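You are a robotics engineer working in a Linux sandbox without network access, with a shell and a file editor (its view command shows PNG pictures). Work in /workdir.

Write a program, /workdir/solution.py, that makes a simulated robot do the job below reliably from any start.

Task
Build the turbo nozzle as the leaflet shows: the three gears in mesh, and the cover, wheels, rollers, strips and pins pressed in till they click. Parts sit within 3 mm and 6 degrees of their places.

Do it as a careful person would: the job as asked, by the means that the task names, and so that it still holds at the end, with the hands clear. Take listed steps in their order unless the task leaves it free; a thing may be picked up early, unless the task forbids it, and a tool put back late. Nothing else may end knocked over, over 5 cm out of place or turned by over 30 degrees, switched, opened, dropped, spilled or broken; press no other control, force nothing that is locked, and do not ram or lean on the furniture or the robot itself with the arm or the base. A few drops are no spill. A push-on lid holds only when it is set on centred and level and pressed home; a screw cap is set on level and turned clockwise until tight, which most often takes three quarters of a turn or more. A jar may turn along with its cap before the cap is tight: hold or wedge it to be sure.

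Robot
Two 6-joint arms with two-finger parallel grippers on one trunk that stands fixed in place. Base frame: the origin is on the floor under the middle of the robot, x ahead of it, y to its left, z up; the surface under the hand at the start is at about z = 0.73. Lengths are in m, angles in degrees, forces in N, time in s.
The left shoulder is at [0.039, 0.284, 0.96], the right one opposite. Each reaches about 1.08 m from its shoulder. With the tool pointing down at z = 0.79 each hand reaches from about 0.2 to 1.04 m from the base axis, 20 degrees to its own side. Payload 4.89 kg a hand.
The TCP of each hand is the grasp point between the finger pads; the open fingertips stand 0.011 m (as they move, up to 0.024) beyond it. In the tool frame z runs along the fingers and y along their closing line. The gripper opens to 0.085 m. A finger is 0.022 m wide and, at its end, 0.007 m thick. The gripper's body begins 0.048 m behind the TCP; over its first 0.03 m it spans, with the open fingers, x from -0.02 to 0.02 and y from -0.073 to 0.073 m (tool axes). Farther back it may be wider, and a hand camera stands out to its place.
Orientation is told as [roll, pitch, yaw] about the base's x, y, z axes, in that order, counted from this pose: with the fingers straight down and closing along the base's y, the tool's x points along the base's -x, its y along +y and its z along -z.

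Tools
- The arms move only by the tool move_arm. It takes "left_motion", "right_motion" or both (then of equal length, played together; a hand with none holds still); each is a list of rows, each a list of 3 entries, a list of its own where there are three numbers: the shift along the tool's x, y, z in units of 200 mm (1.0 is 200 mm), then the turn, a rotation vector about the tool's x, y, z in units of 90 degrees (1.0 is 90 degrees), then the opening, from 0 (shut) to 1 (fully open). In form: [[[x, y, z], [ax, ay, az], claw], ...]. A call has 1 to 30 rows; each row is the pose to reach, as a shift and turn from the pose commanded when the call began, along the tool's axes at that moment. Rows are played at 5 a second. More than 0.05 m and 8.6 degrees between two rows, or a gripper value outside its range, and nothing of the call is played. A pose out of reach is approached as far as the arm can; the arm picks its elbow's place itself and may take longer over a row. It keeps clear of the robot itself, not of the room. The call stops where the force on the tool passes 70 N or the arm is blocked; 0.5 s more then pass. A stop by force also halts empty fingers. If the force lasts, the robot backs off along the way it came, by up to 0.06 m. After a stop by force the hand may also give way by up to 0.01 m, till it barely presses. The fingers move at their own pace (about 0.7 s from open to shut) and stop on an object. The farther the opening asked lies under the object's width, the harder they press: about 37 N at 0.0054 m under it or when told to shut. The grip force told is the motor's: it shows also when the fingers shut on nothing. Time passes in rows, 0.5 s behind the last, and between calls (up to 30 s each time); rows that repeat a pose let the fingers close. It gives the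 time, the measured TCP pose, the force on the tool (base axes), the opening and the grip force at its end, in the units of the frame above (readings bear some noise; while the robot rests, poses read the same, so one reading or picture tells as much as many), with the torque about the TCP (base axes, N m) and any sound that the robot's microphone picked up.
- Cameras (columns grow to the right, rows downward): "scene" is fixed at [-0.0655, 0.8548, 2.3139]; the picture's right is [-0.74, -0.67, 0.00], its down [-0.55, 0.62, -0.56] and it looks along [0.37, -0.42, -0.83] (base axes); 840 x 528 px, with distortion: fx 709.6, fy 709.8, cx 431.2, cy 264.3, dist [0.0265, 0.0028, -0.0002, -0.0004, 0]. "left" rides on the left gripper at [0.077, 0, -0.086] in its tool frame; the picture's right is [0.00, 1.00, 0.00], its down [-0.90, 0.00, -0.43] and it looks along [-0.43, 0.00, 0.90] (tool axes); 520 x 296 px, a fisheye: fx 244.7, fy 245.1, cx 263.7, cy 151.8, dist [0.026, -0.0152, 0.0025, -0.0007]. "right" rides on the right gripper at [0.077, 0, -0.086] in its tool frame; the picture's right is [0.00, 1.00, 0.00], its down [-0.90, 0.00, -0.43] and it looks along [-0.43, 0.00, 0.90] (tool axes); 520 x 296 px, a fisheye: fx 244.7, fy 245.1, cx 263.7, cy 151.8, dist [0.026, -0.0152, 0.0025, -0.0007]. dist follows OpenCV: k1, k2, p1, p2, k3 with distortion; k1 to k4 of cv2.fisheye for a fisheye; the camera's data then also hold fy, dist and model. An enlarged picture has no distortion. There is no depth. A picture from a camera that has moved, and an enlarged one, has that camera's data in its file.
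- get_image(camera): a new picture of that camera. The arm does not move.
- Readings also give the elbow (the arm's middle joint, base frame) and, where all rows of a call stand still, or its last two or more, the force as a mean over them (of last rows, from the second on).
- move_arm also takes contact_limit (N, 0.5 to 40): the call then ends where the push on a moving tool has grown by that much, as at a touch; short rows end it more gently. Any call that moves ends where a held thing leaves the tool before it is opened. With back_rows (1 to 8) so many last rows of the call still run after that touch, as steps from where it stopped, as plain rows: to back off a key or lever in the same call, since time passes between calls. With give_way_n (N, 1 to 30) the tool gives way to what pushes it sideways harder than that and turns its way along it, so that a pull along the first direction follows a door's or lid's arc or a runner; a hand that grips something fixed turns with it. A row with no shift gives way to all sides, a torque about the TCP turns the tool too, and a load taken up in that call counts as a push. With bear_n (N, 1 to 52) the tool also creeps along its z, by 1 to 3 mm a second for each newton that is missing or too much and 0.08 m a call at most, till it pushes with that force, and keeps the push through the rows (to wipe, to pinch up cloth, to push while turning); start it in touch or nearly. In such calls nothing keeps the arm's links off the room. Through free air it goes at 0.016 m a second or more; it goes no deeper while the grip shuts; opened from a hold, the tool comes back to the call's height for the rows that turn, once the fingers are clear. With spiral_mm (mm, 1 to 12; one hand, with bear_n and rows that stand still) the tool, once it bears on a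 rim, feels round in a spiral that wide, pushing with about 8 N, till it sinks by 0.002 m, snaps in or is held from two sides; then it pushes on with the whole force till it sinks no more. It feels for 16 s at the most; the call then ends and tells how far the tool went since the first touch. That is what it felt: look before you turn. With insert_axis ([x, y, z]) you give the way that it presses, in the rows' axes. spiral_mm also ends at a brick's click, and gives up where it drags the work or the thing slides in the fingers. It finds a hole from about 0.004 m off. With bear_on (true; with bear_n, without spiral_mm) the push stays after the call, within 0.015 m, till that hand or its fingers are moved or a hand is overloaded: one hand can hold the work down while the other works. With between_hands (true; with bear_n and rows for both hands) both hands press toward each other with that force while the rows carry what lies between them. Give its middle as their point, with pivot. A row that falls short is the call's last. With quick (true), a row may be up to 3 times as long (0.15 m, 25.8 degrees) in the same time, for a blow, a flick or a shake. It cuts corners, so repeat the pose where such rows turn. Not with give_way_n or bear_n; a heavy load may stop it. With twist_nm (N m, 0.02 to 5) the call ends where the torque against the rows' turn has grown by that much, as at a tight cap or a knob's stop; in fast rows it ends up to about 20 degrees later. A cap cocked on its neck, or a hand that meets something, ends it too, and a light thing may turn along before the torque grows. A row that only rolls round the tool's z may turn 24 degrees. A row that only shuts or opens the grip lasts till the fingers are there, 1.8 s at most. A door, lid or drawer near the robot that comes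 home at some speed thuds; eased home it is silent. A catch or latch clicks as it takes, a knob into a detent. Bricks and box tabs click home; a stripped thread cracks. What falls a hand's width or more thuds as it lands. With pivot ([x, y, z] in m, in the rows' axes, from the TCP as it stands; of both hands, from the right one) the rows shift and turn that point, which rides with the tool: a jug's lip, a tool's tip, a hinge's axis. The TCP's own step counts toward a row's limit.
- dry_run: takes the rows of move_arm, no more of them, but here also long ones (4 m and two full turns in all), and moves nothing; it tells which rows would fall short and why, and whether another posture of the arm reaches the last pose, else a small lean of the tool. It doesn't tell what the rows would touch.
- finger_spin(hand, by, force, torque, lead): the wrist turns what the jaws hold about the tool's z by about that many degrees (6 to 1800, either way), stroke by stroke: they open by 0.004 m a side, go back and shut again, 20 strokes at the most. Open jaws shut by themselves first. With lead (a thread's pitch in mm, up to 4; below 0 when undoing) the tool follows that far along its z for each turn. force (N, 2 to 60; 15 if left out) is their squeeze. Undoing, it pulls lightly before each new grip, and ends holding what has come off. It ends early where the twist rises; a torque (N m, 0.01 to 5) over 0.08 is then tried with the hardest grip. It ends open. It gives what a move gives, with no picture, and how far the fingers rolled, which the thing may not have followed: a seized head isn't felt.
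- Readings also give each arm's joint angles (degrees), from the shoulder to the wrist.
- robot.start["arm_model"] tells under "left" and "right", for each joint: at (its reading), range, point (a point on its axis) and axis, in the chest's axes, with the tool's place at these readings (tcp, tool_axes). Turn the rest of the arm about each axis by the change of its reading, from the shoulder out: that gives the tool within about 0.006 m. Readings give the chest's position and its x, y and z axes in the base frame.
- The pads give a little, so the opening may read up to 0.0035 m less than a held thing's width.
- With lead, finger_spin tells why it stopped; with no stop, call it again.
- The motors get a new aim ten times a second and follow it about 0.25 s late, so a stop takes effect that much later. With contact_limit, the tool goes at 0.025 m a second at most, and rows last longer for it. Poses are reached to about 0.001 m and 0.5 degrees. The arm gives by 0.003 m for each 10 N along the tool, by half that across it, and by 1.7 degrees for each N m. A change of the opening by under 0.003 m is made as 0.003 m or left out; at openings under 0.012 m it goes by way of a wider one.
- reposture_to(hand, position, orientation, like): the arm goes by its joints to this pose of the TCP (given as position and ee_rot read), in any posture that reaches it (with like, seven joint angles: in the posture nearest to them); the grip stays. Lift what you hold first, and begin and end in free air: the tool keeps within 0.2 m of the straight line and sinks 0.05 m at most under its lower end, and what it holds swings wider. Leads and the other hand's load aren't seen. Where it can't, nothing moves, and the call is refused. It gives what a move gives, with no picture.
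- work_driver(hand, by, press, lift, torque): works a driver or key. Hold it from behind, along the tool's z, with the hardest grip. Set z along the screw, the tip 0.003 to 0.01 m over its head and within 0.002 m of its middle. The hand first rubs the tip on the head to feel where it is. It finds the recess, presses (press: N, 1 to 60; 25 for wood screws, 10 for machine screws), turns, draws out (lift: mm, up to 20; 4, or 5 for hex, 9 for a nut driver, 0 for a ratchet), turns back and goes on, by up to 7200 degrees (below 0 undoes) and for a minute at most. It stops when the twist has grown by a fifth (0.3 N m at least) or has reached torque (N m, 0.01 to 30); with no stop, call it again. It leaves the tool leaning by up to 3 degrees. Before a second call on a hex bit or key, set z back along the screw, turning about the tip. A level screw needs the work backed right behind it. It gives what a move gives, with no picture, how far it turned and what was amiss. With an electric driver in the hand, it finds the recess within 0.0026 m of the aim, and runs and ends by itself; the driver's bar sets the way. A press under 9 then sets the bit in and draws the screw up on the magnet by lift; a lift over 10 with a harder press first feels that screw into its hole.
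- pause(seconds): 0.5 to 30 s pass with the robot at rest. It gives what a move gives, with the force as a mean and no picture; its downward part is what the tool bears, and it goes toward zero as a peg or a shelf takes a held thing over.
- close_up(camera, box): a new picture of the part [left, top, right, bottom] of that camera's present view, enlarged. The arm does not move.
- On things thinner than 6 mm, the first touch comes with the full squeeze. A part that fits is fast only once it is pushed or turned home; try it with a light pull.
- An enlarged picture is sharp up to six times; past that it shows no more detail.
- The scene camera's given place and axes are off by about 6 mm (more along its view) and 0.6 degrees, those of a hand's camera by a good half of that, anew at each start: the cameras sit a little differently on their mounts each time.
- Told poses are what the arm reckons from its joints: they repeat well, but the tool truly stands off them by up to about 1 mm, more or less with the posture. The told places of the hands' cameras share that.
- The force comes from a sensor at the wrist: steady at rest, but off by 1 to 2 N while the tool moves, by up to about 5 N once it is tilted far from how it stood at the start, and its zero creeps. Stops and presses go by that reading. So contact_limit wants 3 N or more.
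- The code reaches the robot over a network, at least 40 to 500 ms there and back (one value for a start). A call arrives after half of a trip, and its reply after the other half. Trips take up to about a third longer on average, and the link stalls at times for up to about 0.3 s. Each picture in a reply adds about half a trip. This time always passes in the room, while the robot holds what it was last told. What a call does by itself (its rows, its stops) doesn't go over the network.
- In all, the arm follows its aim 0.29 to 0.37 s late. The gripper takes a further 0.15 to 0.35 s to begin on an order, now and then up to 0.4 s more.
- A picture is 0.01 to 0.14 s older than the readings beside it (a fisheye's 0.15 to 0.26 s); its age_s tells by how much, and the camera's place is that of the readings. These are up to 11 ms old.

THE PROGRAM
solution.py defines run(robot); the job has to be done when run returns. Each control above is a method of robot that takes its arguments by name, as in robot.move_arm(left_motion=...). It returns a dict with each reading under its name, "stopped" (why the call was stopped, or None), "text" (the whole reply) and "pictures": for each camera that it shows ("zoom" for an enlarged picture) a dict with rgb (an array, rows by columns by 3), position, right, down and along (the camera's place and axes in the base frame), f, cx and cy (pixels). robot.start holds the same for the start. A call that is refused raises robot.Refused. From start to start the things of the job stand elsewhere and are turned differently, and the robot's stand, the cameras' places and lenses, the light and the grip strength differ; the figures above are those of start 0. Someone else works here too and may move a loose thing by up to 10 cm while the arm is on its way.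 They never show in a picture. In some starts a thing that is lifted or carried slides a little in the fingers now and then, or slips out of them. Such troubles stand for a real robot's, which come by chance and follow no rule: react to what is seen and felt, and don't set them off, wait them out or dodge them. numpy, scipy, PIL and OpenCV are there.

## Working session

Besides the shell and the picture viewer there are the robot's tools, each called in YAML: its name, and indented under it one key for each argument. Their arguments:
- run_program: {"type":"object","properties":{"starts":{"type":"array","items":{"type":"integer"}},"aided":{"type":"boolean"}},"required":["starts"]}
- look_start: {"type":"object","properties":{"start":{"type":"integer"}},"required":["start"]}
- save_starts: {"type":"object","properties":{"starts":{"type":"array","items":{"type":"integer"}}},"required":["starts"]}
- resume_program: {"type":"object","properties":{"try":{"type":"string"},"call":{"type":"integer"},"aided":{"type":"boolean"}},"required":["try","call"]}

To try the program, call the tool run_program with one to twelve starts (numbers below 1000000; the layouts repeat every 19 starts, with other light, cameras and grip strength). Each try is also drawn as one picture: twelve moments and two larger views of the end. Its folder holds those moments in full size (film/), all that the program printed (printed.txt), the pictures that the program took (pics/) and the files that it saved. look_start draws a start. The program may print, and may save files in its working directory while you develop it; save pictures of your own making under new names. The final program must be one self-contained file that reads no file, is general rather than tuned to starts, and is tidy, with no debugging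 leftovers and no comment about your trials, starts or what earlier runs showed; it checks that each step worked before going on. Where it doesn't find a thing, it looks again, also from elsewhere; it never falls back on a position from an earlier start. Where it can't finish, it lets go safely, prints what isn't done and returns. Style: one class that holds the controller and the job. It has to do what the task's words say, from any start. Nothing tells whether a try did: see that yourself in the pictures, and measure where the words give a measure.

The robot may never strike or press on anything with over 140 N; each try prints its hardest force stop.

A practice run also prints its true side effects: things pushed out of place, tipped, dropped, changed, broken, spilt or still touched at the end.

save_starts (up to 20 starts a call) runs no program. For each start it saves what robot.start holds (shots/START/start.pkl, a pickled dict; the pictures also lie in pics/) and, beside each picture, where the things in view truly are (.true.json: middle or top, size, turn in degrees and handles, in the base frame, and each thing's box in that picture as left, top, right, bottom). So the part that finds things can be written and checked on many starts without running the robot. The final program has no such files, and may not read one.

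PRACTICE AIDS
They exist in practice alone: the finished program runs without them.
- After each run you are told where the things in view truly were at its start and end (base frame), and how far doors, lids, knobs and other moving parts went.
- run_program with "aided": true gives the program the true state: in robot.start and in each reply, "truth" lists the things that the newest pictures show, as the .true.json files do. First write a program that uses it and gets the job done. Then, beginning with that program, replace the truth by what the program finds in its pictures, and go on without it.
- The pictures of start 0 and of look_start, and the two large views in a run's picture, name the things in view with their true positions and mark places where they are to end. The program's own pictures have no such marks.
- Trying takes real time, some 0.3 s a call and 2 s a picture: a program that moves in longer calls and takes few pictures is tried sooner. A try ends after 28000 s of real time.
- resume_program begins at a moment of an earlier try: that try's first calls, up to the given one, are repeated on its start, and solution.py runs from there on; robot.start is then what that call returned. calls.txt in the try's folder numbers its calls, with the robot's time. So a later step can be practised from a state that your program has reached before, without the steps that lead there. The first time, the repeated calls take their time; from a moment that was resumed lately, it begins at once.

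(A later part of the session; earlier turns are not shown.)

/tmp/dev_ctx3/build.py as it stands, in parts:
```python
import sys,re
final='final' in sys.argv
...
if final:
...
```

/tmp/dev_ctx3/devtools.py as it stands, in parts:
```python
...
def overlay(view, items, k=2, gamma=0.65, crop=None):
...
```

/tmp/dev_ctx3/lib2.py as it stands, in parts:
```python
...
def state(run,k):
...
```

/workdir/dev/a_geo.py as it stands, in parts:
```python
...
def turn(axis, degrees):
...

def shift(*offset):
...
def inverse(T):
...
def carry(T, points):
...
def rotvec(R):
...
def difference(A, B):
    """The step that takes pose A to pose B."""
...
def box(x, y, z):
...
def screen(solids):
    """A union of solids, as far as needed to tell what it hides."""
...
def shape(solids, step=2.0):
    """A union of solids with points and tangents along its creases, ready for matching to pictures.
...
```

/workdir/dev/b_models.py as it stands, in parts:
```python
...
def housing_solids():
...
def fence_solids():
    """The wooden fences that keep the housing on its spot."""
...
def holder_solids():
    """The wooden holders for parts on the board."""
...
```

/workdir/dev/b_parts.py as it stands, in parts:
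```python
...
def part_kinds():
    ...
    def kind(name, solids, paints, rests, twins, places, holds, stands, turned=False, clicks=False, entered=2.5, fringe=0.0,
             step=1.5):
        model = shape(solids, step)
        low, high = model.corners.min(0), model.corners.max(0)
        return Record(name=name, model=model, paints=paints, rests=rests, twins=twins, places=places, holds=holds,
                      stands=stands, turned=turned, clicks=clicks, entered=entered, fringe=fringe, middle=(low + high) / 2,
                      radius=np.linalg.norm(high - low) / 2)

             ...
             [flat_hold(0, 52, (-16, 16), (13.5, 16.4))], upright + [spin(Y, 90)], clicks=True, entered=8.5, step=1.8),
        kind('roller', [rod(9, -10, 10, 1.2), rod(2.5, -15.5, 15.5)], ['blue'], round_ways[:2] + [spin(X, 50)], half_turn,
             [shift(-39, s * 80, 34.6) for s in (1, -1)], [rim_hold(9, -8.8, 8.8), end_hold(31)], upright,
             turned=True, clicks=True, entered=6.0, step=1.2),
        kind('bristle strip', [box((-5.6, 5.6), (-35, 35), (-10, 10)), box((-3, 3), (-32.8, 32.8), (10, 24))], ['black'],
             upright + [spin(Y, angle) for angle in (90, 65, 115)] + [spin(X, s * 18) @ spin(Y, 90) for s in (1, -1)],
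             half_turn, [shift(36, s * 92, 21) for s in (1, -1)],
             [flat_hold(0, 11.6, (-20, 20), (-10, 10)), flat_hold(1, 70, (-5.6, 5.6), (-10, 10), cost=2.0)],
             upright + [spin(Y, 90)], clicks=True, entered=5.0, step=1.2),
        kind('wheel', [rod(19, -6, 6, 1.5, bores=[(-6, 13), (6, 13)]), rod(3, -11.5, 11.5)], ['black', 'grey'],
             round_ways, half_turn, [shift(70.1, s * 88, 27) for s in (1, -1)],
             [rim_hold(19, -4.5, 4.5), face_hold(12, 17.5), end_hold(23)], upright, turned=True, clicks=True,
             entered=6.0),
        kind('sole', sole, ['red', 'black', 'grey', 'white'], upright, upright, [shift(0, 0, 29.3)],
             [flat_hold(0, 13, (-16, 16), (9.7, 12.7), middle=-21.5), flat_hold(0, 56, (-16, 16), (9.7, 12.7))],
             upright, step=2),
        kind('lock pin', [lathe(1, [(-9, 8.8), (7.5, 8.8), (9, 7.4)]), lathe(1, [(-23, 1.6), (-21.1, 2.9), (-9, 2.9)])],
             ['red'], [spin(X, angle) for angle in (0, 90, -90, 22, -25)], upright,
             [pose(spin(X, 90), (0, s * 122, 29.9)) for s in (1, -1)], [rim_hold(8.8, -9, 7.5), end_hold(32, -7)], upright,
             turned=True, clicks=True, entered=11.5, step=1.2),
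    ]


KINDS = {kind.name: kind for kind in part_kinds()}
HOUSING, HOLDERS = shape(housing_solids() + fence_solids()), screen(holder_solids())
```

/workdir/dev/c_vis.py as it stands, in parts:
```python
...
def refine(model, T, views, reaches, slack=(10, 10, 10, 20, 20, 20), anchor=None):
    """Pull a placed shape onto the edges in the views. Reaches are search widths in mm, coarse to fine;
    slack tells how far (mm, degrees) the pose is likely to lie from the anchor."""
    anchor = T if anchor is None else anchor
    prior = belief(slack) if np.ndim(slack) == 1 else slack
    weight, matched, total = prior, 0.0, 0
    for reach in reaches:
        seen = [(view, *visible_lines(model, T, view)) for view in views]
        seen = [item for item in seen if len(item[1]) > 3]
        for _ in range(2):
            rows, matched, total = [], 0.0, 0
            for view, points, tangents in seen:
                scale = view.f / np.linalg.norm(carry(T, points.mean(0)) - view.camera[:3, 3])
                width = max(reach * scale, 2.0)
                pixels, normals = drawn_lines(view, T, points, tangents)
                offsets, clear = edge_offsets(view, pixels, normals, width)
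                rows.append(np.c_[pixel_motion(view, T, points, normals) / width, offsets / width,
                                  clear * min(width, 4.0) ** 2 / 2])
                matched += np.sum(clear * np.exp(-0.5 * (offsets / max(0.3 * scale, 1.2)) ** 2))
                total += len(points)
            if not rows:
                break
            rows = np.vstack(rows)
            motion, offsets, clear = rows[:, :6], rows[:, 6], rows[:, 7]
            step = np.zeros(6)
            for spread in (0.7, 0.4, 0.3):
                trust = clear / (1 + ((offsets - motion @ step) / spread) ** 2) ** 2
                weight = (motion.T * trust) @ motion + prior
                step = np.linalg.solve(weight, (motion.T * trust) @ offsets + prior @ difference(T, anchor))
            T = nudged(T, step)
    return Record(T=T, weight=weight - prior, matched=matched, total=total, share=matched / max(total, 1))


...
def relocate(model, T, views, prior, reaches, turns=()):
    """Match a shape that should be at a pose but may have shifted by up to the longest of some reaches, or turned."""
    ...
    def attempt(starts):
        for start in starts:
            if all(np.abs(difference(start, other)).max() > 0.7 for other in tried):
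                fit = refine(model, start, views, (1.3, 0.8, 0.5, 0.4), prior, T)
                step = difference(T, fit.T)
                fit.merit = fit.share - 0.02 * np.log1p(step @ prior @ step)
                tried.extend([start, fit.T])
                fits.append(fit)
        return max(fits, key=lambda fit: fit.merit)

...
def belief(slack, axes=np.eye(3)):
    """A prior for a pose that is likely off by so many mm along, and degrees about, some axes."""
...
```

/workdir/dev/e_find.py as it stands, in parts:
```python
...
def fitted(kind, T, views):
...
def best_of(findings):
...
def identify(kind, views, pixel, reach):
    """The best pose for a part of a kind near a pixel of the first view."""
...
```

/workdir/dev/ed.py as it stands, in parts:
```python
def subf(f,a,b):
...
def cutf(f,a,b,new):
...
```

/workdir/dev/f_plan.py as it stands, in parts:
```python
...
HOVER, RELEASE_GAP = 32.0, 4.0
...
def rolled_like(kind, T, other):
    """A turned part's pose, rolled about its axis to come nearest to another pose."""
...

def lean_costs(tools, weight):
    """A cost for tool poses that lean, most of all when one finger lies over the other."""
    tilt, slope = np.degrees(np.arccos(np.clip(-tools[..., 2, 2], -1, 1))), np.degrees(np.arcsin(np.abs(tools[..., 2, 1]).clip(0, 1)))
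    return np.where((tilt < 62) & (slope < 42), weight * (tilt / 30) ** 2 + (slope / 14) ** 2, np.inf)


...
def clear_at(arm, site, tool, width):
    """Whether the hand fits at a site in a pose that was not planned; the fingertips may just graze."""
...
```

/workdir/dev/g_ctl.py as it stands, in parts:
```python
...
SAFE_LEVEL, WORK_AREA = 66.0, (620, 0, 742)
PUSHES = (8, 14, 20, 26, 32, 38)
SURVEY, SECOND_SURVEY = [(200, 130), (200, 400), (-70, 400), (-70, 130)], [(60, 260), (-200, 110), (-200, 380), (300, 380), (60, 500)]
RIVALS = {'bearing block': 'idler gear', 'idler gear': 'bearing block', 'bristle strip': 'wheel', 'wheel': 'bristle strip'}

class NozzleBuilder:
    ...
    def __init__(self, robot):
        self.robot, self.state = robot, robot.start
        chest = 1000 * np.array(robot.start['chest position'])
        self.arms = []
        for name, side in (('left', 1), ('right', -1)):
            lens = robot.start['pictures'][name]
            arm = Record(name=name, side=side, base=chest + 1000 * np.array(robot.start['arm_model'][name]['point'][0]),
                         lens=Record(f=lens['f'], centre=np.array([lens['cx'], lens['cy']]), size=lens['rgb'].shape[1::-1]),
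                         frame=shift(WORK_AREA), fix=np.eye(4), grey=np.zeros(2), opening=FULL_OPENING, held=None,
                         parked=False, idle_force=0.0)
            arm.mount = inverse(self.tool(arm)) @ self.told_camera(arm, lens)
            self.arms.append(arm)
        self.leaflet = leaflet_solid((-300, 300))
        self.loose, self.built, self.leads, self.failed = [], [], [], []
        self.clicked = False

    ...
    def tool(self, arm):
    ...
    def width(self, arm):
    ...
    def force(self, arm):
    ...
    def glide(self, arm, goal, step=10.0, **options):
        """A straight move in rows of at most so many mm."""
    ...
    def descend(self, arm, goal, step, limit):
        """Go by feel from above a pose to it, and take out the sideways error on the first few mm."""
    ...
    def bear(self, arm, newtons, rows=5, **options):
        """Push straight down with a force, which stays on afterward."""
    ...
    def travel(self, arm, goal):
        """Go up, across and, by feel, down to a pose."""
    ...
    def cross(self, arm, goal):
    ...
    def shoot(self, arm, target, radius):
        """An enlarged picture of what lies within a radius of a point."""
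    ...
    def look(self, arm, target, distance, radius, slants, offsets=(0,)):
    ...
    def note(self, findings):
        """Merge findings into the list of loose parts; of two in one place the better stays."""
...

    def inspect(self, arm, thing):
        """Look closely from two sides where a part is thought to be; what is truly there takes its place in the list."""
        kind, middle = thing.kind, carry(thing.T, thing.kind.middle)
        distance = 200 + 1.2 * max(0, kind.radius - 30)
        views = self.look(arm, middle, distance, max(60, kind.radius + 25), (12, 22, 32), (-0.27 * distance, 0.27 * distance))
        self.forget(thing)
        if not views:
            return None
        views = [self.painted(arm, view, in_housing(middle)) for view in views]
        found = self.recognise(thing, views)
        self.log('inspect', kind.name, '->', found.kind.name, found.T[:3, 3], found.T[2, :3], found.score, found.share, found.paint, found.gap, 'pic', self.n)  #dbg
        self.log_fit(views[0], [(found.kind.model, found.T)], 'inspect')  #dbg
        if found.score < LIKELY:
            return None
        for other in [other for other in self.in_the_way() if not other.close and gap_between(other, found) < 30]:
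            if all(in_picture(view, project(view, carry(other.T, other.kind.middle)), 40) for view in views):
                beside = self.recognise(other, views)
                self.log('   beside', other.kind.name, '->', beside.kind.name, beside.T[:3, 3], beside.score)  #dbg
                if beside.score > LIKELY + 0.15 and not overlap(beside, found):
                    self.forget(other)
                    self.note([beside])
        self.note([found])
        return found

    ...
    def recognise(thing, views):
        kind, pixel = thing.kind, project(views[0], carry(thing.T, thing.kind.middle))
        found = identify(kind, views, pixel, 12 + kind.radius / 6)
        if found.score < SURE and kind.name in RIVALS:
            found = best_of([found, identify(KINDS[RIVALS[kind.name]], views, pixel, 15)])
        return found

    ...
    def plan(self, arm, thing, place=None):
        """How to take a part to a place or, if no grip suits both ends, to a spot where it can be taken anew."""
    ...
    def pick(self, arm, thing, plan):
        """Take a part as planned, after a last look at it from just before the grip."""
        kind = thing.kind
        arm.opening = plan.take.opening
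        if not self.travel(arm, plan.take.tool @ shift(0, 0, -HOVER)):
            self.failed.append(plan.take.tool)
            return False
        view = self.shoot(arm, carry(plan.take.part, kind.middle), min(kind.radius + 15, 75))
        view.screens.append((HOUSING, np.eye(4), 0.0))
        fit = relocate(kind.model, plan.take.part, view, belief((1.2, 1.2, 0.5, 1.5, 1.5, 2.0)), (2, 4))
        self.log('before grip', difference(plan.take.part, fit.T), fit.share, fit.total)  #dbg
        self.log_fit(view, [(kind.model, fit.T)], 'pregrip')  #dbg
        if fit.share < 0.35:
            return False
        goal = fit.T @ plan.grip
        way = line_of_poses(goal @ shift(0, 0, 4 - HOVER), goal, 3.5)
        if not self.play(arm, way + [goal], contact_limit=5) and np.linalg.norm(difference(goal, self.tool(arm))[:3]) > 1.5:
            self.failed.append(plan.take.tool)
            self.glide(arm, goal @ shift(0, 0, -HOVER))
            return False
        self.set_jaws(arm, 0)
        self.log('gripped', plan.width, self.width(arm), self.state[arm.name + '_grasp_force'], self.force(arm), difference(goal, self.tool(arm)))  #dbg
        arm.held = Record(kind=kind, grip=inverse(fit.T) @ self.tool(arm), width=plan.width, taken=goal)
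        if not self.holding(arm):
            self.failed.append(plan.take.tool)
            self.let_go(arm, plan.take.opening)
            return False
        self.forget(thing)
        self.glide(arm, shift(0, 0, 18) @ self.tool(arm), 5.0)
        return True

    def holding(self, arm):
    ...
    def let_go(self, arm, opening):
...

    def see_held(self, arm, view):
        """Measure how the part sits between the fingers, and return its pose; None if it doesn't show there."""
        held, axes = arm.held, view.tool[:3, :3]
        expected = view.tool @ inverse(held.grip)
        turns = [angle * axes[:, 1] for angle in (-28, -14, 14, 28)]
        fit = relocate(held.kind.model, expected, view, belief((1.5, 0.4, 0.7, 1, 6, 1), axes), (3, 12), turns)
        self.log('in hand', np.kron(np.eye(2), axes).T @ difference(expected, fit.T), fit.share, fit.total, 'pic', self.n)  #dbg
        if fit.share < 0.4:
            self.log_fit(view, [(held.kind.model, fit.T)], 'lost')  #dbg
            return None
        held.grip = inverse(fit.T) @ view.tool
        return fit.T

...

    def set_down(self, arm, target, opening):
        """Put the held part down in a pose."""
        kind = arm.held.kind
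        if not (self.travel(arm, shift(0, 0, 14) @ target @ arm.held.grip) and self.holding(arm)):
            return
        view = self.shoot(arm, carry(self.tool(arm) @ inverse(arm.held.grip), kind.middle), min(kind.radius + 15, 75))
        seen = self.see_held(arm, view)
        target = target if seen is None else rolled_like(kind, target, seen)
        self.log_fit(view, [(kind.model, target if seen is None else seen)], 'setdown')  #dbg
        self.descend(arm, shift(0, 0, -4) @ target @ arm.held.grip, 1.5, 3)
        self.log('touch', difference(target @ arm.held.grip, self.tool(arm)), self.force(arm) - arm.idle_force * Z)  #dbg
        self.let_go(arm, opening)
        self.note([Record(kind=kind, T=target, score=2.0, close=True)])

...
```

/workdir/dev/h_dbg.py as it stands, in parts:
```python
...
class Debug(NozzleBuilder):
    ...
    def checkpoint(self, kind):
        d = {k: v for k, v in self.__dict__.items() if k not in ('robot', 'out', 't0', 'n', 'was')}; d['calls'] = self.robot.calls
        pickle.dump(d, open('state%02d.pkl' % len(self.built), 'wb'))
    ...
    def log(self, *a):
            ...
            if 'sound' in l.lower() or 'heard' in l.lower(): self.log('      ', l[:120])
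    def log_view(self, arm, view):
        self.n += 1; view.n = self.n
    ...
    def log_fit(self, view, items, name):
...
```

```bash
cd /workdir; export OMP_NUM_THREADS=1 OPENBLAS_NUM_THREADS=1; cat dev/t21.py; ls runs | tail -12; grep -h "before grip" runs/01[35]*/log.txt | awk '{print $(NF-1)}' | sort -n | tr '\n' ' '; echo; grep -h "seated" runs/01[35]*/log.txt | cut -c1-110 | head -50; grep -B8 -A6 "left the tool" runs/015_start22/log.txt | cut -c1-200
```

```text
exec(open('/workdir/dev/lib2.py').read())
PURE=shape(housing_solids()); ims=[]
for run,n in (('015_start22',33),('015_start22',39),('015_start21',33),('015_start21',39)):
    v=view(run,n); name,grip,w=v.d['held']; kind=KINDS[name]
    exp=v.tool@inverse(grip); R=v.tool[:3,:3]
    fit=relocate(kind.model,exp,v,belief((1.5,0.4,0.7,1,6,1),R),(3,12),[R[:,1]*a for a in (-28,-14,14,28)])
    v.screens+=[(kind.model,fit.T,1.0)]+[(KINDS[k].model,T,-0.9) for k,T in v.d['built']]
    spot=shift(fit.T[:3,3]-32*Z); seen=[]
    for dx in (-3,0,3):
      for dy in (-4,-2,0,2,4):
        fr=refine(PURE,shift(dx,dy,0),[v],(1.5,1,.6,.4),belief((3,3,1.0,0.2,0.2,0.3)),np.eye(4)); seen.append((fr.share,difference(spot,fr.T@spot),fr))
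    seen.sort(key=lambda s:-s[0]); last=[]
    for s in seen:
        if all(np.abs(s[1]-l).max()>0.4 for l in last): last.append(s[1]); print(run,n,'%.2f'%s[0],s[1]) if len(last)<4 else 0
    if n==33: ims.append(cv2.resize(overlay(v,[(PURE,seen[0][2].T),(kind.model,fit.T)],k=2)[0:1040,200:980],(585,780),interpolation=cv2.INTER_AREA))
a=[cv2.resize(cv2.imread(f'runs/015_start24/v/{n:03d}.png'),(390,390)) for n in (33,35)]
cv2.imwrite('pics/m.png',np.hstack(ims+[np.vstack(a)]))
012_start2
012_start4
012_start7
012_start9
013_start0
014_start1
015_start20
015_start21
015_start22
015_start23
015_start24
015_start25
0.63 0.63 0.63 0.64 0.64 0.65 0.65 0.67 0.67 0.68 0.68 0.68 0.69 0.70 0.72 0.72 0.73 0.73 0.73 0.73 0.73 0.73 0.74 0.74 0.74 0.74 0.74 0.75 0.76 0.77 0.77 0.77 0.79 0.79 0.80 0.80 0.80 0.81 0.81 0.81 0.82 0.82 0.82 0.82 0.83 0.83 0.83 0.83 0.83 0.83 0.83 0.83 0.83 0.83 0.84 0.85 0.85 0.85 0.85 0.85 0.85 0.86 0.86 0.87 0.87 0.87 0.87 0.87 0.88 0.88 0.88 0.89 0.89 0.90 0.91 
  140 seated [-0.49 -0.1   0.26  0.1   1.78  0.2 ] 0.88 139
  187 seated [-0.97 -0.21  0.06  0.09  2.53 -0.59] 0.90 140
  235 seated [-0.51  0.35 -0.03 -0.14 -0.   -0.12] 0.86 92
  275 seated [-0.13  0.13 -0.62  0.09 -0.    0.35] 0.85 179
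  493 seated [-1.1  -0.23  2.41  0.21 -0.03  0.04] 0.91 143
  556 seated [ 0.6   0.13  1.71  0.11 -0.   -0.  ] 0.84 169
  670 seated [ 0.66  0.18  1.7  -0.27  0.    0.06] 0.81 165
  785 seated [ 0.52 -0.27  0.63  0.97 -0.69 -0.01] 0.75 176
  896 seated [-0.08 -0.92  6.33 -0.56 -0.02 -0.35] 0.73 183
 1047 seated [-0.28  0.44  0.25 -0.09 -0.   -0.22] 0.81 152
 1224 seated [ 0.45  0.24  0.11  0.01 -0.    0.46] 0.79 152
 1274 seated [-0.02 -0.18 -0.1   0.19  0.9   1.09] 0.41 510
 1389 seated [-0.46 -0.09  0.7  -6.22  2.47  0.01] 0.27 128
 1506 seated [ 0.13 -0.06  0.63  1.41 -0.07 -0.  ] 0.32 108
  159 seated [-0.28 -0.56 -0.48  0.33 -0.19  0.5 ] 0.76 143 clicked pic 25
  260 seated [ 0.63 -0.07 -2.46 -0.11 -0.62 -0.02] 0.75 163 clicked pic 34
  326 seated [-2.42  0.75 -2.7   0.28 -2.82  0.25] 0.64 505  pic 40
  380 seated [ 0.01  0.61  1.71 -1.27 -1.57  0.  ] 0.80 107 clicked pic 45
  144 seated [ 0.65 -0.17 -0.12 -0.09  0.02  0.01] 0.85 143 clicked pic 25
  264 seated [-1.26 -0.32 -0.83  1.15 -0.98  0.22] 0.61 169 clicked pic 35
  315 seated [ 0.11  0.15  0.79 -0.07  0.29 -0.05] 0.89 492  pic 41
  364 seated [-0.03  0.18  1.13  0.32 -0.36 -0.  ] 0.73 118 clicked pic 46
  150 seated [-0.14  0.23 -0.03 -0.6   0.07  0.44] 0.84 143 clicked pic 25
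  245 seated [ 0.39 -0.63  1.5   0.7  -1.11  0.03] 0.73 161  pic 34
  269 seated [ 0.52  0.55  0.87  0.63 -0.06 -1.  ] 0.43 180  pic 35
  312 seated [ 0.48 -0.45 -4.68 -0.82  0.65  0.05] 0.58 442  pic 40
  164 seated [ 0.02 -0.38 -0.28  0.35 -0.26 -0.08] 0.73 143 clicked pic 25
  258 seated [-0.25 -0.04  1.08  0.47  1.3  -0.12] 0.72 238 clicked pic 34
  300 seated [ 0.72 -0.07  0.83 -0.04  0.07  0.01] 0.88 439  pic 39
  395 seated [-0.11  0.06  0.78  0.69  0.53 -0.  ] 0.81 107 clicked pic 48
  143 seated [ 0.42 -0.14  0.19  0.03 -0.    0.43] 0.89 143 clicked pic 25
  189 seated [ 0.93 -0.06 -1.34  0.49 -1.16  0.2 ] 0.58 238 clicked pic 30
  358 seated [ 1.87 -0.25 -4.92 -1.71  2.06 -0.75] 0.58 436  pic 53
  128 seated [-0.01 -0.31 -0.53  0.41 -0.17 -0.  ] 0.81 143 clicked pic 25
  208 seated [-0.17 -0.15  0.9   0.99  1.53 -0.07] 0.62 208 clicked pic 34
  244 seated [-0.08 -0.28  1.32  0.02  0.16  0.14] 0.87 437  pic 39
  302 seated [-0.67 -1.26  2.07 -0.58  0.34  0.  ] 0.76 108 clicked pic 44
  568 LAY ASIDE [ 163.32 -352.1     7.89]
  577 in hand [-0.1  -0.08 -0.34 -0.31 -0.03 -0.31] 0.83 97 pic 64
  581       stopped: stopped in row {'contact_limit': 3} [-0.62 -0.14  4.72 -0.24  0.3   0.03]
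  581 touch [-0.62 -0.14  0.72 -0.24  0.3   0.03] [0.1 0.2 0. ]
  590 inspect lock pin -> lock pin [ 162.5  -352.42    7.94] [ 0.25 -0.01  0.97] 1.18 0.79 0.77 0.16 pic 66
  590 plan right final c7.6 w18 -45/ 0> 45/ 0 open 30 25 to [  0.  122.   29.9] tip [ 0.   -0.51 -0.24] pic 66
  598 before grip [ 0.03 -0.    0.29  0.02 -0.08  0.03] 0.81 108
  603 gripped 17.60 17.70 31.60 [-0.48  0.06  0.64] [-0.93  0.17 -0.2  -0.43 -0.03  0.12]
  607       stopped: stopped in row 8 (right hand): the held thing left the tool; the commanded pose is now the measured one {} [ 122.06 -417.69   -8.75   67.54  -43.5   -55.7 ]
  608 LOST lock pin [ 122.26 -278.29   98.08] 0.00
  617 inspect lock pin -> lock pin [  -3.86 -208.93    8.97] [ 0.08 -0.01  1.  ] 1.16 0.77 0.78 1.14 pic 69
  617 plan right final c10.7 w18 -46/ 7> 45/ 0 open 30 25 to [  0.  122.   29.9] tip [ 0.   -1.22  0.47] pic 69
  628 before grip [-1.65  1.07  0.66  0.02  0.02  0.44] 0.83 108
  633 gripped 17.60 18.00 31.70 [ 0.55 -0.55 -0.2 ] [ 0.21 -0.67  0.05  0.05  0.02 -0.01]
  643 in hand [-0.16  1.06 -0.52  0.23 -0.46  0.24] 0.82 96 pic 71
```

```bash
cd /workdir; cp -r dev /tmp/dev_ctx4; python3 - <<'EOF'
exec(open('/workdir/dev/ed.py').read())
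print(open('/workdir/dev/ed.py').read())
EOF
```

```text
def subf(f,a,b):
    f='/workdir/dev/'+f+'.py'; s=open(f).read(); assert a in s,(f,a); open(f,'w').write(s.replace(a,b,1))
def cutf(f,a,b,new):
    f='/workdir/dev/'+f+'.py'; s=open(f).read(); i=s.index(a); j=s.index(b,i); open(f,'w').write(s[:i]+new+s[j:])
```

```bash
cd /workdir; python3 - <<'EOF'
exec(open('/workdir/dev/ed.py').read())
subf('g_ctl',"PUSHES = (8, 14, 20, 26, 32, 38)\n","PUSHES = (24, 32, 40)\nPROBES = [(0, 0), (0, 1.3), (0, -1.3), (1.3, 0), (-1.3, 0), (0, 2.6), (0, -2.6)]\n")
subf('g_ctl',"SURVEY, SECOND_SURVEY = [(200, 130), (200, 400), (-70, 400), (-70, 130)], [(60, 260), (-200, 110), (-200, 380), (300, 380), (60, 500)]",
 "SURVEY = [(200, 130), (200, 400), (-70, 400), (-70, 130)]\nSECOND_SURVEY = [(190, 265), (20, 265), (300, 380), (-200, 110), (-200, 380), (60, 520)]")
subf('g_ctl',"fit = relocate(kind.model, plan.take.part, view, belief","fit = relocate(kind.model, plan.take.part, [view], belief")
subf('g_ctl',"        if fit.share < 0.35:\n            return False\n        goal","        if fit.share < 0.48:\n            return False\n        goal")
subf('g_ctl',"""        arm.held = Record(kind=kind, grip=inverse(fit.T) @ self.tool(arm), width=plan.width, taken=goal)
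""","""        miss = inverse(goal) @ self.tool(arm)
        grip = plan.grip @ shift(miss[0, 3], 0, miss[2, 3]) @ turn(Y, rotvec(miss)[1])
        arm.held = Record(kind=kind, grip=grip, width=plan.width, taken=goal)
""")
subf('g_ctl',"""        self.glide(arm, shift(0, 0, 18) @ self.tool(arm), 5.0)
        return True
""","""        self.glide(arm, shift(0, 0, 18) @ self.tool(arm), 5.0)
        return self.holding(arm) and self.see_held(arm, self.shoot_held(arm)) is not None
""")
cutf('g_ctl',"    def see_held(self","    def set_down(self",'''    def shoot_held(self, arm):
        kind = arm.held.kind
        return self.shoot(arm, carry(self.tool(arm) @ inverse(arm.held.grip), kind.middle), min(kind.radius + 15, 75))

    def see_held(self, arm, view):
        """Measure how the part sits between the fingers, and return its pose; None if it doesn't show there."""
        held, axes = arm.held, view.tool[:3, :3]
        model, expected = held.kind.model, view.tool @ inverse(held.grip)
        fit = relocate(model, expected, [view], belief((0.7, 0.4, 0.7, 1, 1.5, 1), axes), (1.5,))
        if fit.share < 0.75:
            turns = [angle * axes[:, 1] for angle in (-28, -14, 14, 28)]
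            slipped = relocate(model, expected, [view], belief((2, 0.4, 3, 1, 8, 1), axes), (4, 12), turns)
            if slipped.share > fit.share + 0.04: self.log('   slip?', np.kron(np.eye(2), axes).T @ difference(expected, slipped.T), slipped.share, 'vs', fit.share)  #dbg
            fit = slipped if slipped.share > fit.share + 0.13 else fit
        self.log('in hand', np.kron(np.eye(2), axes).T @ difference(expected, fit.T), fit.share, fit.total, 'pic', self.n)  #dbg
        if fit.share < 0.38:
            self.log_fit(view, [(held.kind.model, fit.T)], 'lost')  #dbg
            return None
        held.grip = inverse(fit.T) @ view.tool
        return fit.T

    def housing_in(self, views, kind, T):
        """Where the housing shows around a part: it can shift in its fences, and the arm's reckoning is a little off."""
        for view in views:
            view.screens += [(kind.model, T, 1.0), (FENCES, np.eye(4), 0.0)]
            view.screens += [(thing.kind.model, thing.T, -0.9) for thing in self.built]
        fit = relocate(TRAY, np.eye(4), views, belief((2, 2, 0.6, 0.1, 0.1, 0.3)), (2, 5))
        self.log('housing here', difference(shift(T[:3, 3]), fit.T @ shift(T[:3, 3])), fit.share, fit.total)  #dbg
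        return fit.T

    def aim(self, arm, plan):
        """From over its place, the tool's pose that seats the held part; None if the hold won't do."""
        kind = arm.held.kind
        view = self.shoot(arm, carry(plan.put.part, kind.middle) + 0.5 * HOVER * Z, np.clip(kind.radius + 25, 50, 90))
        seen = self.see_held(arm, view)
        if seen is None:
            return None
        frame = self.housing_in([view], kind, seen)
        self.log_fit(view, [(TRAY, frame), (kind.model, seen)], 'align')  #dbg
        goal = rolled_like(kind, plan.put.part, seen) @ arm.held.grip
        if not clear_at(arm, plan.site, goal, arm.held.width):
            self.log('NOT CLEAR with this hold')  #dbg
            return None
        return frame @ goal

    def lower(self, arm, goal, feel):
        """Lower the held part toward its place, if need be feeling round for it; True if it has gone in."""
        def height():
            return self.tool(arm)[2, 3] - goal[2, 3]

        kind = arm.held.kind
        self.clicked = False
        self.log_touch(arm, None, goal)  #dbg
        if self.descend(arm, shift(kind.sidestep, 0, kind.entered + 4) @ goal, 2.0, 5):
            self.descend(arm, shift(0, 0, -2) @ goal, 1.5, 5)
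        self.log_touch(arm, 'touch', goal)  #dbg
        if height() > kind.entered and self.holding(arm):
            self.bear(arm, 9, **({'spiral_mm': 4} if feel else {}))
            self.log_touch(arm, '   felt' if feel else '   leaned', goal)  #dbg
        return self.holding(arm) and (self.clicked or height() < kind.entered)

    def push_home(self, arm):
        """Push ever harder till the click is heard."""
        for newtons in PUSHES:
            if not self.clicked:
                self.bear(arm, newtons, 6)
                self.log_touch(arm, '   push %d' % newtons)  #dbg
        return self.clicked

    def ease(self, arm):
        """Take the push off the part."""
        if self.force(arm)[2] - arm.idle_force > 4:
            self.bear(arm, 1, 6)
            self.log_touch(arm, '   eased')  #dbg

    def sits(self, arm, kind, target):
        """Whether pictures show a part in its place. If they don't, it is noted as lying loose there."""
        middle = carry(target, kind.middle)
        for closely in (False, True):
            views = self.look_closely(arm, kind, middle) if closely else [self.shoot(arm, middle, np.clip(kind.radius + 25, 50, 90))]
            if not views:
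                break
            frame = self.housing_in(views, kind, target)
            for view in views:
                view.screens.append((TRAY, frame, -0.5))
            fit = relocate(kind.model, frame @ target, views, belief((0.7, 0.7, 3, 3, 3, 2)), (2, 6))
            off = misplacement(kind, frame @ target, fit.T)
            self.log('seated', difference(frame @ target, fit.T), fit.share, fit.total, 'off', off, 'clicked' if self.clicked else '', 'pic', self.n)  #dbg
            self.log_fit(views[-1], [(kind.model, fit.T)], 'seated')  #dbg
            if self.clicked: return True  #dbg
            if fit.share > 0.6 and off < 2.5:
                return True
        self.note([Record(kind=kind, T=inverse(frame) @ fit.T, score=2.0, close=True)])
        return False

    def insert(self, arm, plan):
        """Build in the held part, trying a little to each side if it doesn't go in at once."""
        kind = arm.held.kind
        if self.travel(arm, shift(0, 0, HOVER) @ plan.put.tool):
            for attempt, offset in enumerate(PROBES):
                goal = self.aim(arm, plan) if self.holding(arm) else None
                if goal is None:
                    return False
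                feel = kind.name == 'lock pin' or attempt > 4
                seated = self.lower(arm, shift(*offset, 0) @ goal, feel) and (not kind.clicks or self.push_home(arm))
                self.ease(arm)
                if seated:
                    self.let_go(arm, plan.put.opening)
                    return self.sits(arm, kind, plan.put.part)  #dbg
                    return self.clicked or self.sits(arm, kind, plan.put.part)
                self.glide(arm, shift(0, 0, goal[2, 3] + HOVER - self.tool(arm)[2, 3]) @ self.tool(arm), 4.0)
                self.log_touch(arm, '   lifted')  #dbg
        self.failed.append(plan.put.tool)
        return False

''')
subf('g_ctl',"""        view = self.shoot(arm, carry(self.tool(arm) @ inverse(arm.held.grip), kind.middle), min(kind.radius + 15, 75))
        seen""","""        view = self.shoot_held(arm)
        seen""")
subf('g_ctl','''    def inspect(self, arm, thing):
''','''    def look_closely(self, arm, kind, middle):
        distance = 200 + 1.2 * max(0, kind.radius - 30)
        return self.look(arm, middle, distance, max(60, kind.radius + 25), (12, 22, 32), (-0.27 * distance, 0.27 * distance))

    def inspect(self, arm, thing):
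''')
subf('g_ctl','''        distance = 200 + 1.2 * max(0, kind.radius - 30)
        views = self.look(arm, middle, distance, max(60, kind.radius + 25), (12, 22, 32), (-0.27 * distance, 0.27 * distance))
        self.forget''','''        views = self.look_closely(arm, kind, middle)
        self.forget''')
subf('g_ctl',"""        found = identify(kind, views, pixel, 12 + kind.radius / 6)
""","""        found = best_of([identify(kind, views, pixel, 12 + kind.radius / 6), fitted(kind, thing.T, views)])
""")
subf('g_ctl',"                self.failed = []\n","                self.failed, self.leads = [], []\n")
subf('f_plan',"def lean_costs(",'''def misplacement(kind, T, other):
    """How far any point of a part lies between two of its poses; a turned part may roll."""
    corners = kind.model.corners
    return np.linalg.norm(carry(rolled_like(kind, T, other), corners) - carry(other, corners), axis=1).max()


def lean_costs(''')
subf('b_parts',"             step=1.5):","             sidestep=0.0, step=1.5):")
subf('b_parts',"fringe=fringe, middle=(low + high) / 2,\n                      radius","fringe=fringe, sidestep=sidestep,\n                      middle=(low + high) / 2, radius")
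subf('b_parts',"upright, step=2),\n        kind('lock pin'","upright, sidestep=-1.2, step=2),\n        kind('lock pin'")
subf('b_parts',"entered=5.0","entered=4.4")
subf('b_parts',"HOUSING, HOLDERS = shape(housing_solids() + fence_solids()), screen(holder_solids())","HOUSING, TRAY = shape(housing_solids() + fence_solids()), shape(housing_solids())\nFENCES, HOLDERS = screen(fence_solids()), screen(holder_solids())")
subf('h_dbg',"    def log_view(",'''    def log_touch(self, arm, name, goal=None):
        tq = np.array(self.state[arm.name + '_wrist_torque']); f = self.force(arm)
        if goal is not None: self.goal = goal
        if name is None: self.idle = (f, tq); return
        f, tq = f - self.idle[0], tq - self.idle[1]; R = arm.frame[:3, :3].T; f, tq = R @ f, R @ tq
        part = self.tool(arm) @ inverse(arm.held.grip); tq = tq + np.cross((self.tool(arm)[:3, 3] - part[:3, 3]) / 1000, f)
        self.log(name, difference(self.goal, self.tool(arm)), 'F', f.round(1), 'at', (1000 * np.array([-tq[1], tq[0]]) / f[2]).round() if f[2] > 1.5 else '', 'w %.1f' % self.width(arm))
    def log_view(''')
subf('h_dbg',"'n', 'was')}","'n', 'was', 'goal', 'idle')}")
EOF
export OMP_NUM_THREADS=1 OPENBLAS_NUM_THREADS=1
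python3 dev/build.py; cat > dev/t22.py <<'EOF'
exec(open('/workdir/dev/lib2.py').read())
# re-check the pre-grip fit of start 22
b=state('015_start22',1); v=view('015_start22',32); v.screens.append((HOUSING,np.eye(4),0.0))
print(open('runs/015_start22/log.txt').read().split('=== step 1')[1][:1200])
EOF
python3 dev/t22.py
```

```text
1848 lines
 bristle strip call 66 real 306 cpu 33
  160 inspect bristle strip -> bristle strip [ -59.47 -389.88    4.63] [-1.   -0.   -0.01] 1.12 0.68 0.88 -0.04 pic 27
  160 plan right VIA c8.6 w70 -38/ 0> 52/ 0 open 82 77 to [-150. -320.   -3.] tip [2.01 0.   1.54] pic 27
  170 before grip [-0.37  1.71  1.06  0.23 -0.02 -0.12] 0.67 217
  176 gripped 70.00 69.90 31.70 [ 0.04 -1.41  0.1 ] [-0.67 -0.26 -0.39  0.05 -0.02 -0.12]
  187 in hand [-5.53  0.04 -1.08 -0.13 15.02  0.13] 0.55 142 pic 29
  191       stopped: stopped in row {'contact_limit': 3} [ 0.58  0.6   1.11 -0.04  0.37 -0.49]
  191 touch [ 0.58  0.6  -2.89 -0.04  0.37 -0.49] [-0.4  0.   0.9]
  200 inspect bristle strip -> bristle strip [-151.04 -318.86   -3.78] [-0.01 -0.    1.  ] 0.98 0.59 0.78 -0.88 pic 31
  200 plan right final c1.1 w12  15/ 0> 15/ 0 open 24 19 to [36. 92. 21.] tip [ 0.   -4.15  3.89] pic 31
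  209 before grip [-0.52  0.09 -0.1  -0.01 -1.29  0.29] 0.75 198
  214 gripped 11.60 12.00 31.30 [-0.39  0.95  0.14] [ 0.59 -0.19 -0.78 -0.02 -0.16  0.34]
  223 in hand [-0.37 -0.29 -0.36 -0.31  0.46 -0.39] 0.72 152 pic 33
  223 housing here [-2.58  2.28  0.37  0.07  0.02  0.26] 0.71 891
  228       stopped: stopped in row {'
```

```bash
cd /workdir; export OMP_NUM_THREADS=1 OPENBLAS_NUM_THREADS=1; cat > dev/t22.py <<'EOF'
exec(open('/workdir/dev/lib2.py').read())
ims=[]
for run,n in (('015_start22',32),('015_start21',32)):
    v=view(run,n); name,grip,w=view(run,n+1).d['held']; kind=KINDS[name]
    T=v.tool@shift(0,0,HOVER)@inverse(grip)
    for dy in (0,-2,2):
        T0=T@shift(0,dy,0)
        fit=relocate(kind.model,T0,[v],belief((1.2, 1.2, 0.5, 1.5, 1.5, 2.0)),(2,4))
        print(run,dy,difference(np.eye(4),inverse(T)@fit.T),fit.share)
        if dy==0: ims.append(cv2.resize(overlay(v,[(kind.model,fit.T)],k=2),(700,700),interpolation=cv2.INTER_AREA))
cv2.imwrite('pics/m.png',np.hstack(ims))
EOF
python3 dev/t22.py
```

```text
015_start22 0 [-0.49 -0.26 -0.24  0.23  1.42  0.61] 0.7470497536506278
015_start22 -2 [-0.48 -2.45 -0.07  0.27  1.5   0.64] 0.7539299767902474
015_start22 2 [-0.5  -0.19 -0.24  0.41  1.45  0.61] 0.7536668449342757
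015_start21 0 [-0.09  1.16 -0.07  1.28  0.93 -0.04] 0.731999104950055
015_start21 -2 [-0.09  1.12  0.01  1.23  0.92 -0.04] 0.7327646936516928
015_start21 2 [-0.09  1.26 -0.22 -0.28  0.88 -0.03] 0.7071404754938198
```

View /workdir/pics/m.png

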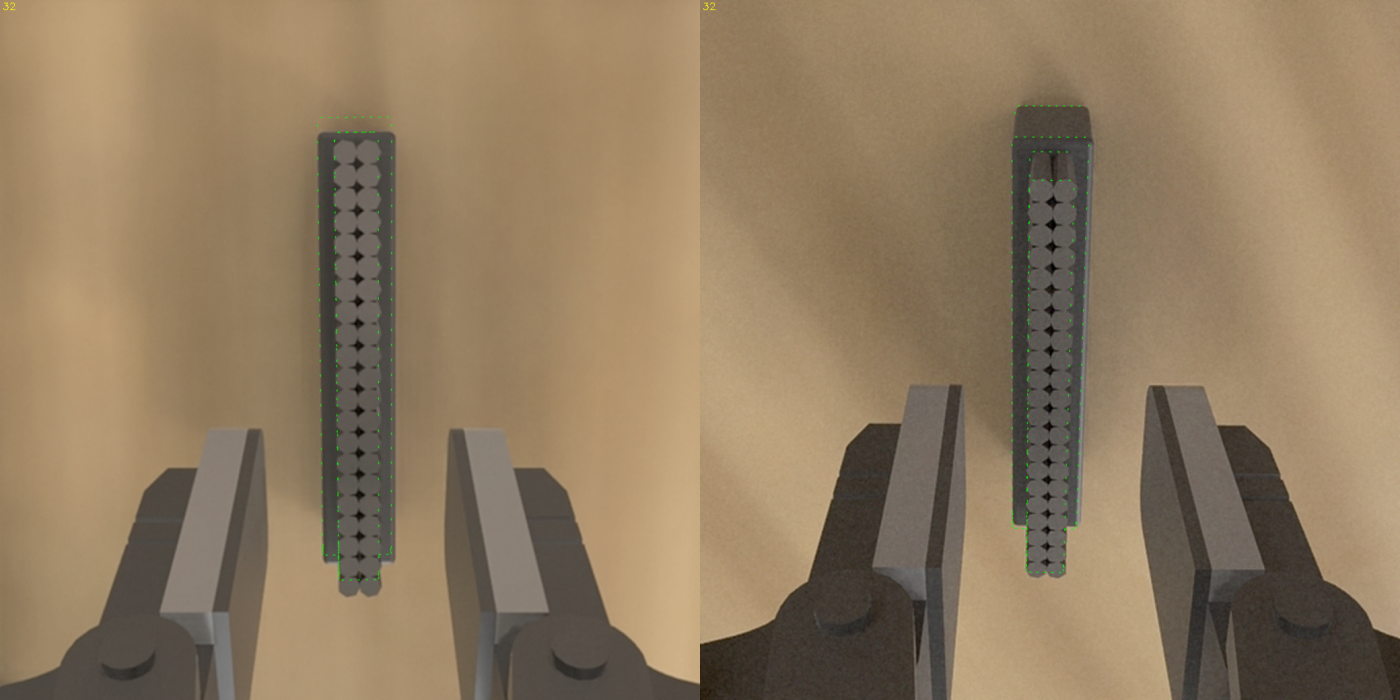

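```bash
cd /workdir; export OMP_NUM_THREADS=1 OPENBLAS_NUM_THREADS=1; python3 - <<'EOF'
exec(open('/workdir/dev/ed.py').read())
subf('c_vis',"    weight, matched, total = prior, 0.0, 0\n","    weight, hits = prior, []\n")
subf('c_vis',"            rows, matched, total = [], 0.0, 0\n","            rows, hits = [], []\n")
subf('c_vis',"""                matched += np.sum(clear * np.exp(-0.5 * (offsets / max(0.3 * scale, 1.2)) ** 2))
                total += len(points)
""","""                hits.append(np.c_[clear * np.exp(-0.5 * (offsets / max(0.3 * scale, 1.2)) ** 2), normals])
""")
subf('c_vis',"    return Record(T=T, weight=weight - prior, matched=matched, total=total, share=matched / max(total, 1))\n",
"""    hits, normals = np.hsplit(np.vstack(hits or [np.array([0.0, 1, 0])]), [1])
    rarity = np.sum(normals @ np.linalg.inv(normals.T @ normals + 3 * np.eye(2)) * normals, 1)
    return Record(T=T, weight=weight - prior, total=len(hits), share=hits.mean(), even_share=rarity @ hits[:, 0] / rarity.sum())
""")
subf('c_vis','''slack tells how far (mm, degrees) the pose is likely to lie from the anchor."""''','''slack tells how far (mm, degrees) the pose is likely to lie from the anchor. The share tells how much of the
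    outline has met an edge; in the even share, lines of each direction count alike, however short they are."""''')
subf('c_vis',"fit.merit = fit.share - 0.02","fit.merit = fit.even_share - 0.02")
subf('t22',"fit.share)","fit.share,fit.even_share)")
subf('t22',"('015_start21',32))","('015_start21',32),('015_start25',32),('015_start20',32))")
subf('t22',"cv2.imwrite","0 and cv2.imwrite")
EOF
grep -n "matched" dev/[a-h]_*.py; python3 dev/t22.py; cat dev/t20.py
```

```text
015_start22 0 [-0.49 -0.26 -0.24  0.23  1.42  0.61] 0.7470497536506278 0.7059393047056349
015_start22 -2 [-0.49 -0.32 -0.27  0.08  1.42  0.61] 0.7439608396654586 0.7078469939449772
015_start22 2 [ 0.55 -0.14 -0.1   0.54 -0.91  0.73] 0.6734660983652976 0.6545353732244721
015_start21 0 [-0.09  1.16 -0.07  1.28  0.93 -0.04] 0.731999104950055 0.6618381343028228
015_start21 -2 [-0.09  1.12  0.01  1.23  0.92 -0.04] 0.7327646936516928 0.6625402258918511
015_start21 2 [-0.09  1.26 -0.22 -0.28  0.88 -0.03] 0.7071404754938198 0.6112717713984629
015_start25 0 [ 0.26 -0.36  0.01 -0.83  0.86 -0.01] 0.7599503910616056 0.7028665747558914
015_start25 -2 [ 0.26 -0.41 -0.06 -0.89  0.86 -0.01] 0.759099150916312 0.7011262351796984
015_start25 2 [ 0.26 -0.3   0.08 -0.74  0.86 -0.01] 0.761876794948693 0.7039961141702931
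015_start20 0 [-0.61 -1.26  0.34 -1.16 -1.98  0.01] 0.7485799648720928 0.7326612569185237
015_start20 -2 [-0.61 -1.31  0.25 -1.21 -1.99  0.01] 0.7446318760624074 0.7277432601662921
015_start20 2 [-0.61 -1.21  0.46 -1.11 -1.97  0.01] 0.7527538940361816 0.7378881574299448
exec(open('/workdir/dev/lib2.py').read())
PURE=shape(housing_solids()); FEN=shape(fence_solids(),1.0); ims=[]
for run in ['013_start0']+['015_start2%d'%i for i in range(6)]:
  for f in sorted(glob.glob(f'runs/{run}/v/*_align.jpg')+glob.glob(f'runs/{run}/v/*_setdown.jpg')):
    n=int(f.split('/')[-1][:3]); v=view(run,n); name,grip,w=v.d['held']; kind=KINDS[name]; t0=time.time()
    if name not in ('bristle strip','sole') or n>91 and run[2]=='5': continue
    exp=v.tool@inverse(grip); R=v.tool[:3,:3]
    fit=relocate(kind.model,exp,[v],belief((1.5,0.4,0.7,1,6,1),R),(3,12),[R[:,1]*a for a in (-28,-14,14,28)]); t1=time.time()
    ax=np.kron(np.eye(2),R); out=''
    if 'align' in f:
        v.screens+=[(kind.model,fit.T,1.0)]+[(KINDS[k].model,T,-0.9) for k,T in v.d['built'] if k!='brush roll']
        spot=shift(fit.T[:3,3]-32*Z)
        fr=relocate(PURE,np.eye(4),[v],belief((2,2,0.7,0.1,0.1,0.3)),(2,5)); t2=time.time()
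        v.screens.append((PURE,fr.T,0)); fe=refine(FEN,fr.T,[v],(2,1,.6,.4),(2,2,.1,.01,.01,.01))
        out='| %s %.2f t%.1f fence %s %d'%(difference(spot,fr.T@spot)[[0,1,2,5]],fr.share,t2-t1,difference(fr.T,fe.T)[:2],fe.total)
    print(run[-2:],n,name[:5],(ax.T@difference(exp,fit.T)).round(1),'%.2f t%.1f'%(fit.share,t1-t0),out)
    if name!='sole' and run[2]=='5': v.name=run[-2:]+'/%d'%n; ims.append(cv2.resize(overlay(v,[(kind.model,fit.T)],k=1),(390,390),interpolation=cv2.INTER_AREA))
cv2.imwrite('pics/m.png',grid(ims[:12],4))
```

```bash
cd /workdir; export OMP_NUM_THREADS=1 OPENBLAS_NUM_THREADS=1; cat > dev/t22.py <<'EOF'
exec(open('/workdir/dev/lib2.py').read())
ims=[]
def strip(hx,hy,top,by): return shape([box((-5.6, 5.6), (-35, 35), (-10, 10)), box((-hx, hx), (-by, by), (10, top))],1.2)
for run,n in (('015_start22',32),('015_start21',32),('015_start25',32),('015_start20',32)):
    v=view(run,n); name,grip,w=view(run,n+1).d['held']; kind=KINDS[name]
    T=v.tool@shift(0,0,HOVER)@inverse(grip)
    for m in (kind.model,strip(3.3,0,24,32.8),strip(3.3,0,24,32.4),strip(3.5,0,24,32.4)):
      out={}
      for dy in np.arange(-5,5.1,1):
        fit=refine(m,T@shift(0,dy,0),[v],(1.3, 0.8, 0.5, 0.4),belief((1.2, 1.2, 0.5, 1.5, 1.5, 2.0)),T@shift(0,dy,0))
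        d=(inverse(T)@fit.T)[1,3]; out[round(d*2)/2]='%.1f:%.2f/%.2f'%(d,fit.share,fit.even_share)
      print(run[-2:],*out.values())
EOF
python3 dev/t22.py
```

```text
22 -4.3:0.68/0.59 -2.5:0.68/0.60 -0.3:0.75/0.71 0.7:0.70/0.56 2.0:0.70/0.56 3.1:0.67/0.53 4.0:0.68/0.54
22 -4.3:0.61/0.55 -2.5:0.69/0.66 -0.3:0.69/0.68 -0.2:0.69/0.68 0.7:0.64/0.52 2.2:0.63/0.46 3.1:0.62/0.50 4.0:0.63/0.51
22 -4.1:0.64/0.59 -4.3:0.63/0.59 -2.4:0.65/0.59 -1.3:0.67/0.58 0.2:0.68/0.66 2.2:0.64/0.53 2.7:0.63/0.51 3.5:0.63/0.52 5.8:0.60/0.47
22 -4.2:0.58/0.56 -2.4:0.59/0.56 -1.3:0.59/0.53 0.2:0.61/0.62 2.2:0.57/0.51 2.7:0.57/0.48 3.4:0.57/0.48 5.8:0.55/0.45
21 -4.8:0.66/0.55 -3.6:0.69/0.60 -1.3:0.67/0.53 1.2:0.73/0.66 1.7:0.69/0.58 4.0:0.62/0.46 5.0:0.61/0.44
21 -4.7:0.64/0.53 -3.6:0.66/0.58 -1.3:0.65/0.51 -1.0:0.64/0.50 1.2:0.71/0.65 1.7:0.68/0.57 2.6:0.68/0.55 2.8:0.68/0.54 5.0:0.61/0.44
21 -3.9:0.66/0.57 -3.3:0.66/0.58 -1.7:0.63/0.48 -0.5:0.66/0.56 1.2:0.70/0.62 1.6:0.69/0.60 2.6:0.69/0.56 3.0:0.68/0.55 4.8:0.61/0.44
21 -3.9:0.61/0.54 -3.3:0.61/0.54 -1.8:0.59/0.44 -0.5:0.60/0.52 1.2:0.65/0.59 1.5:0.62/0.54 3.1:0.62/0.51 4.7:0.57/0.41
25 -6.1:0.61/0.50 -3.7:0.59/0.44 -2.9:0.62/0.46 -0.4:0.76/0.70 1.1:0.69/0.58 2.2:0.68/0.56 4.7:0.69/0.57 4.8:0.69/0.58
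25 -6.1:0.66/0.56 -3.8:0.65/0.49 -3.1:0.66/0.49 -1.7:0.71/0.56 -0.4:0.76/0.69 1.0:0.67/0.58 2.2:0.69/0.56 4.7:0.69/0.58
25 -5.2:0.65/0.49 -4.5:0.65/0.49 -1.8:0.71/0.58 -0.3:0.74/0.65 0.6:0.68/0.56 1.8:0.68/0.56 2.3:0.69/0.56 4.4:0.70/0.59 4.9:0.70/0.59
25 -6.1:0.61/0.52 -4.8:0.60/0.45 -2.0:0.65/0.51 -1.7:0.64/0.51 -0.3:0.67/0.60 0.9:0.64/0.54 1.8:0.64/0.53 2.3:0.65/0.52 4.4:0.65/0.55 5.0:0.65/0.55
20 -4.3:0.28/0.25 -2.8:0.32/0.33 -1.3:0.75/0.73 1.2:0.34/0.33 1.5:0.66/0.52 4.0:0.68/0.58 4.7:0.64/0.50
20 -4.6:0.41/0.32 -4.0:0.22/0.20 -2.6:0.34/0.34 -1.3:0.42/0.48 0.4:0.61/0.53 1.2:0.22/0.26 1.4:0.34/0.33 3.7:0.22/0.28 3.8:0.26/0.31 4.6:0.24/0.26
20 -5.0:0.21/0.20 -2.9:0.25/0.29 -2.7:0.36/0.35 -1.3:0.41/0.45 0.9:0.42/0.40 1.5:0.35/0.31 3.5:0.27/0.34 3.9:0.28/0.34 4.5:0.24/0.26
20 -4.9:0.30/0.25 -2.9:0.39/0.38 -2.6:0.39/0.36 -1.3:0.47/0.48 0.9:0.22/0.27 1.4:0.21/0.24 3.5:0.22/0.30 4.0:0.37/0.37 4.5:0.35/0.33
```

```bash
cd /workdir; python3 dev/build.py
```

```text
1850 lines
```

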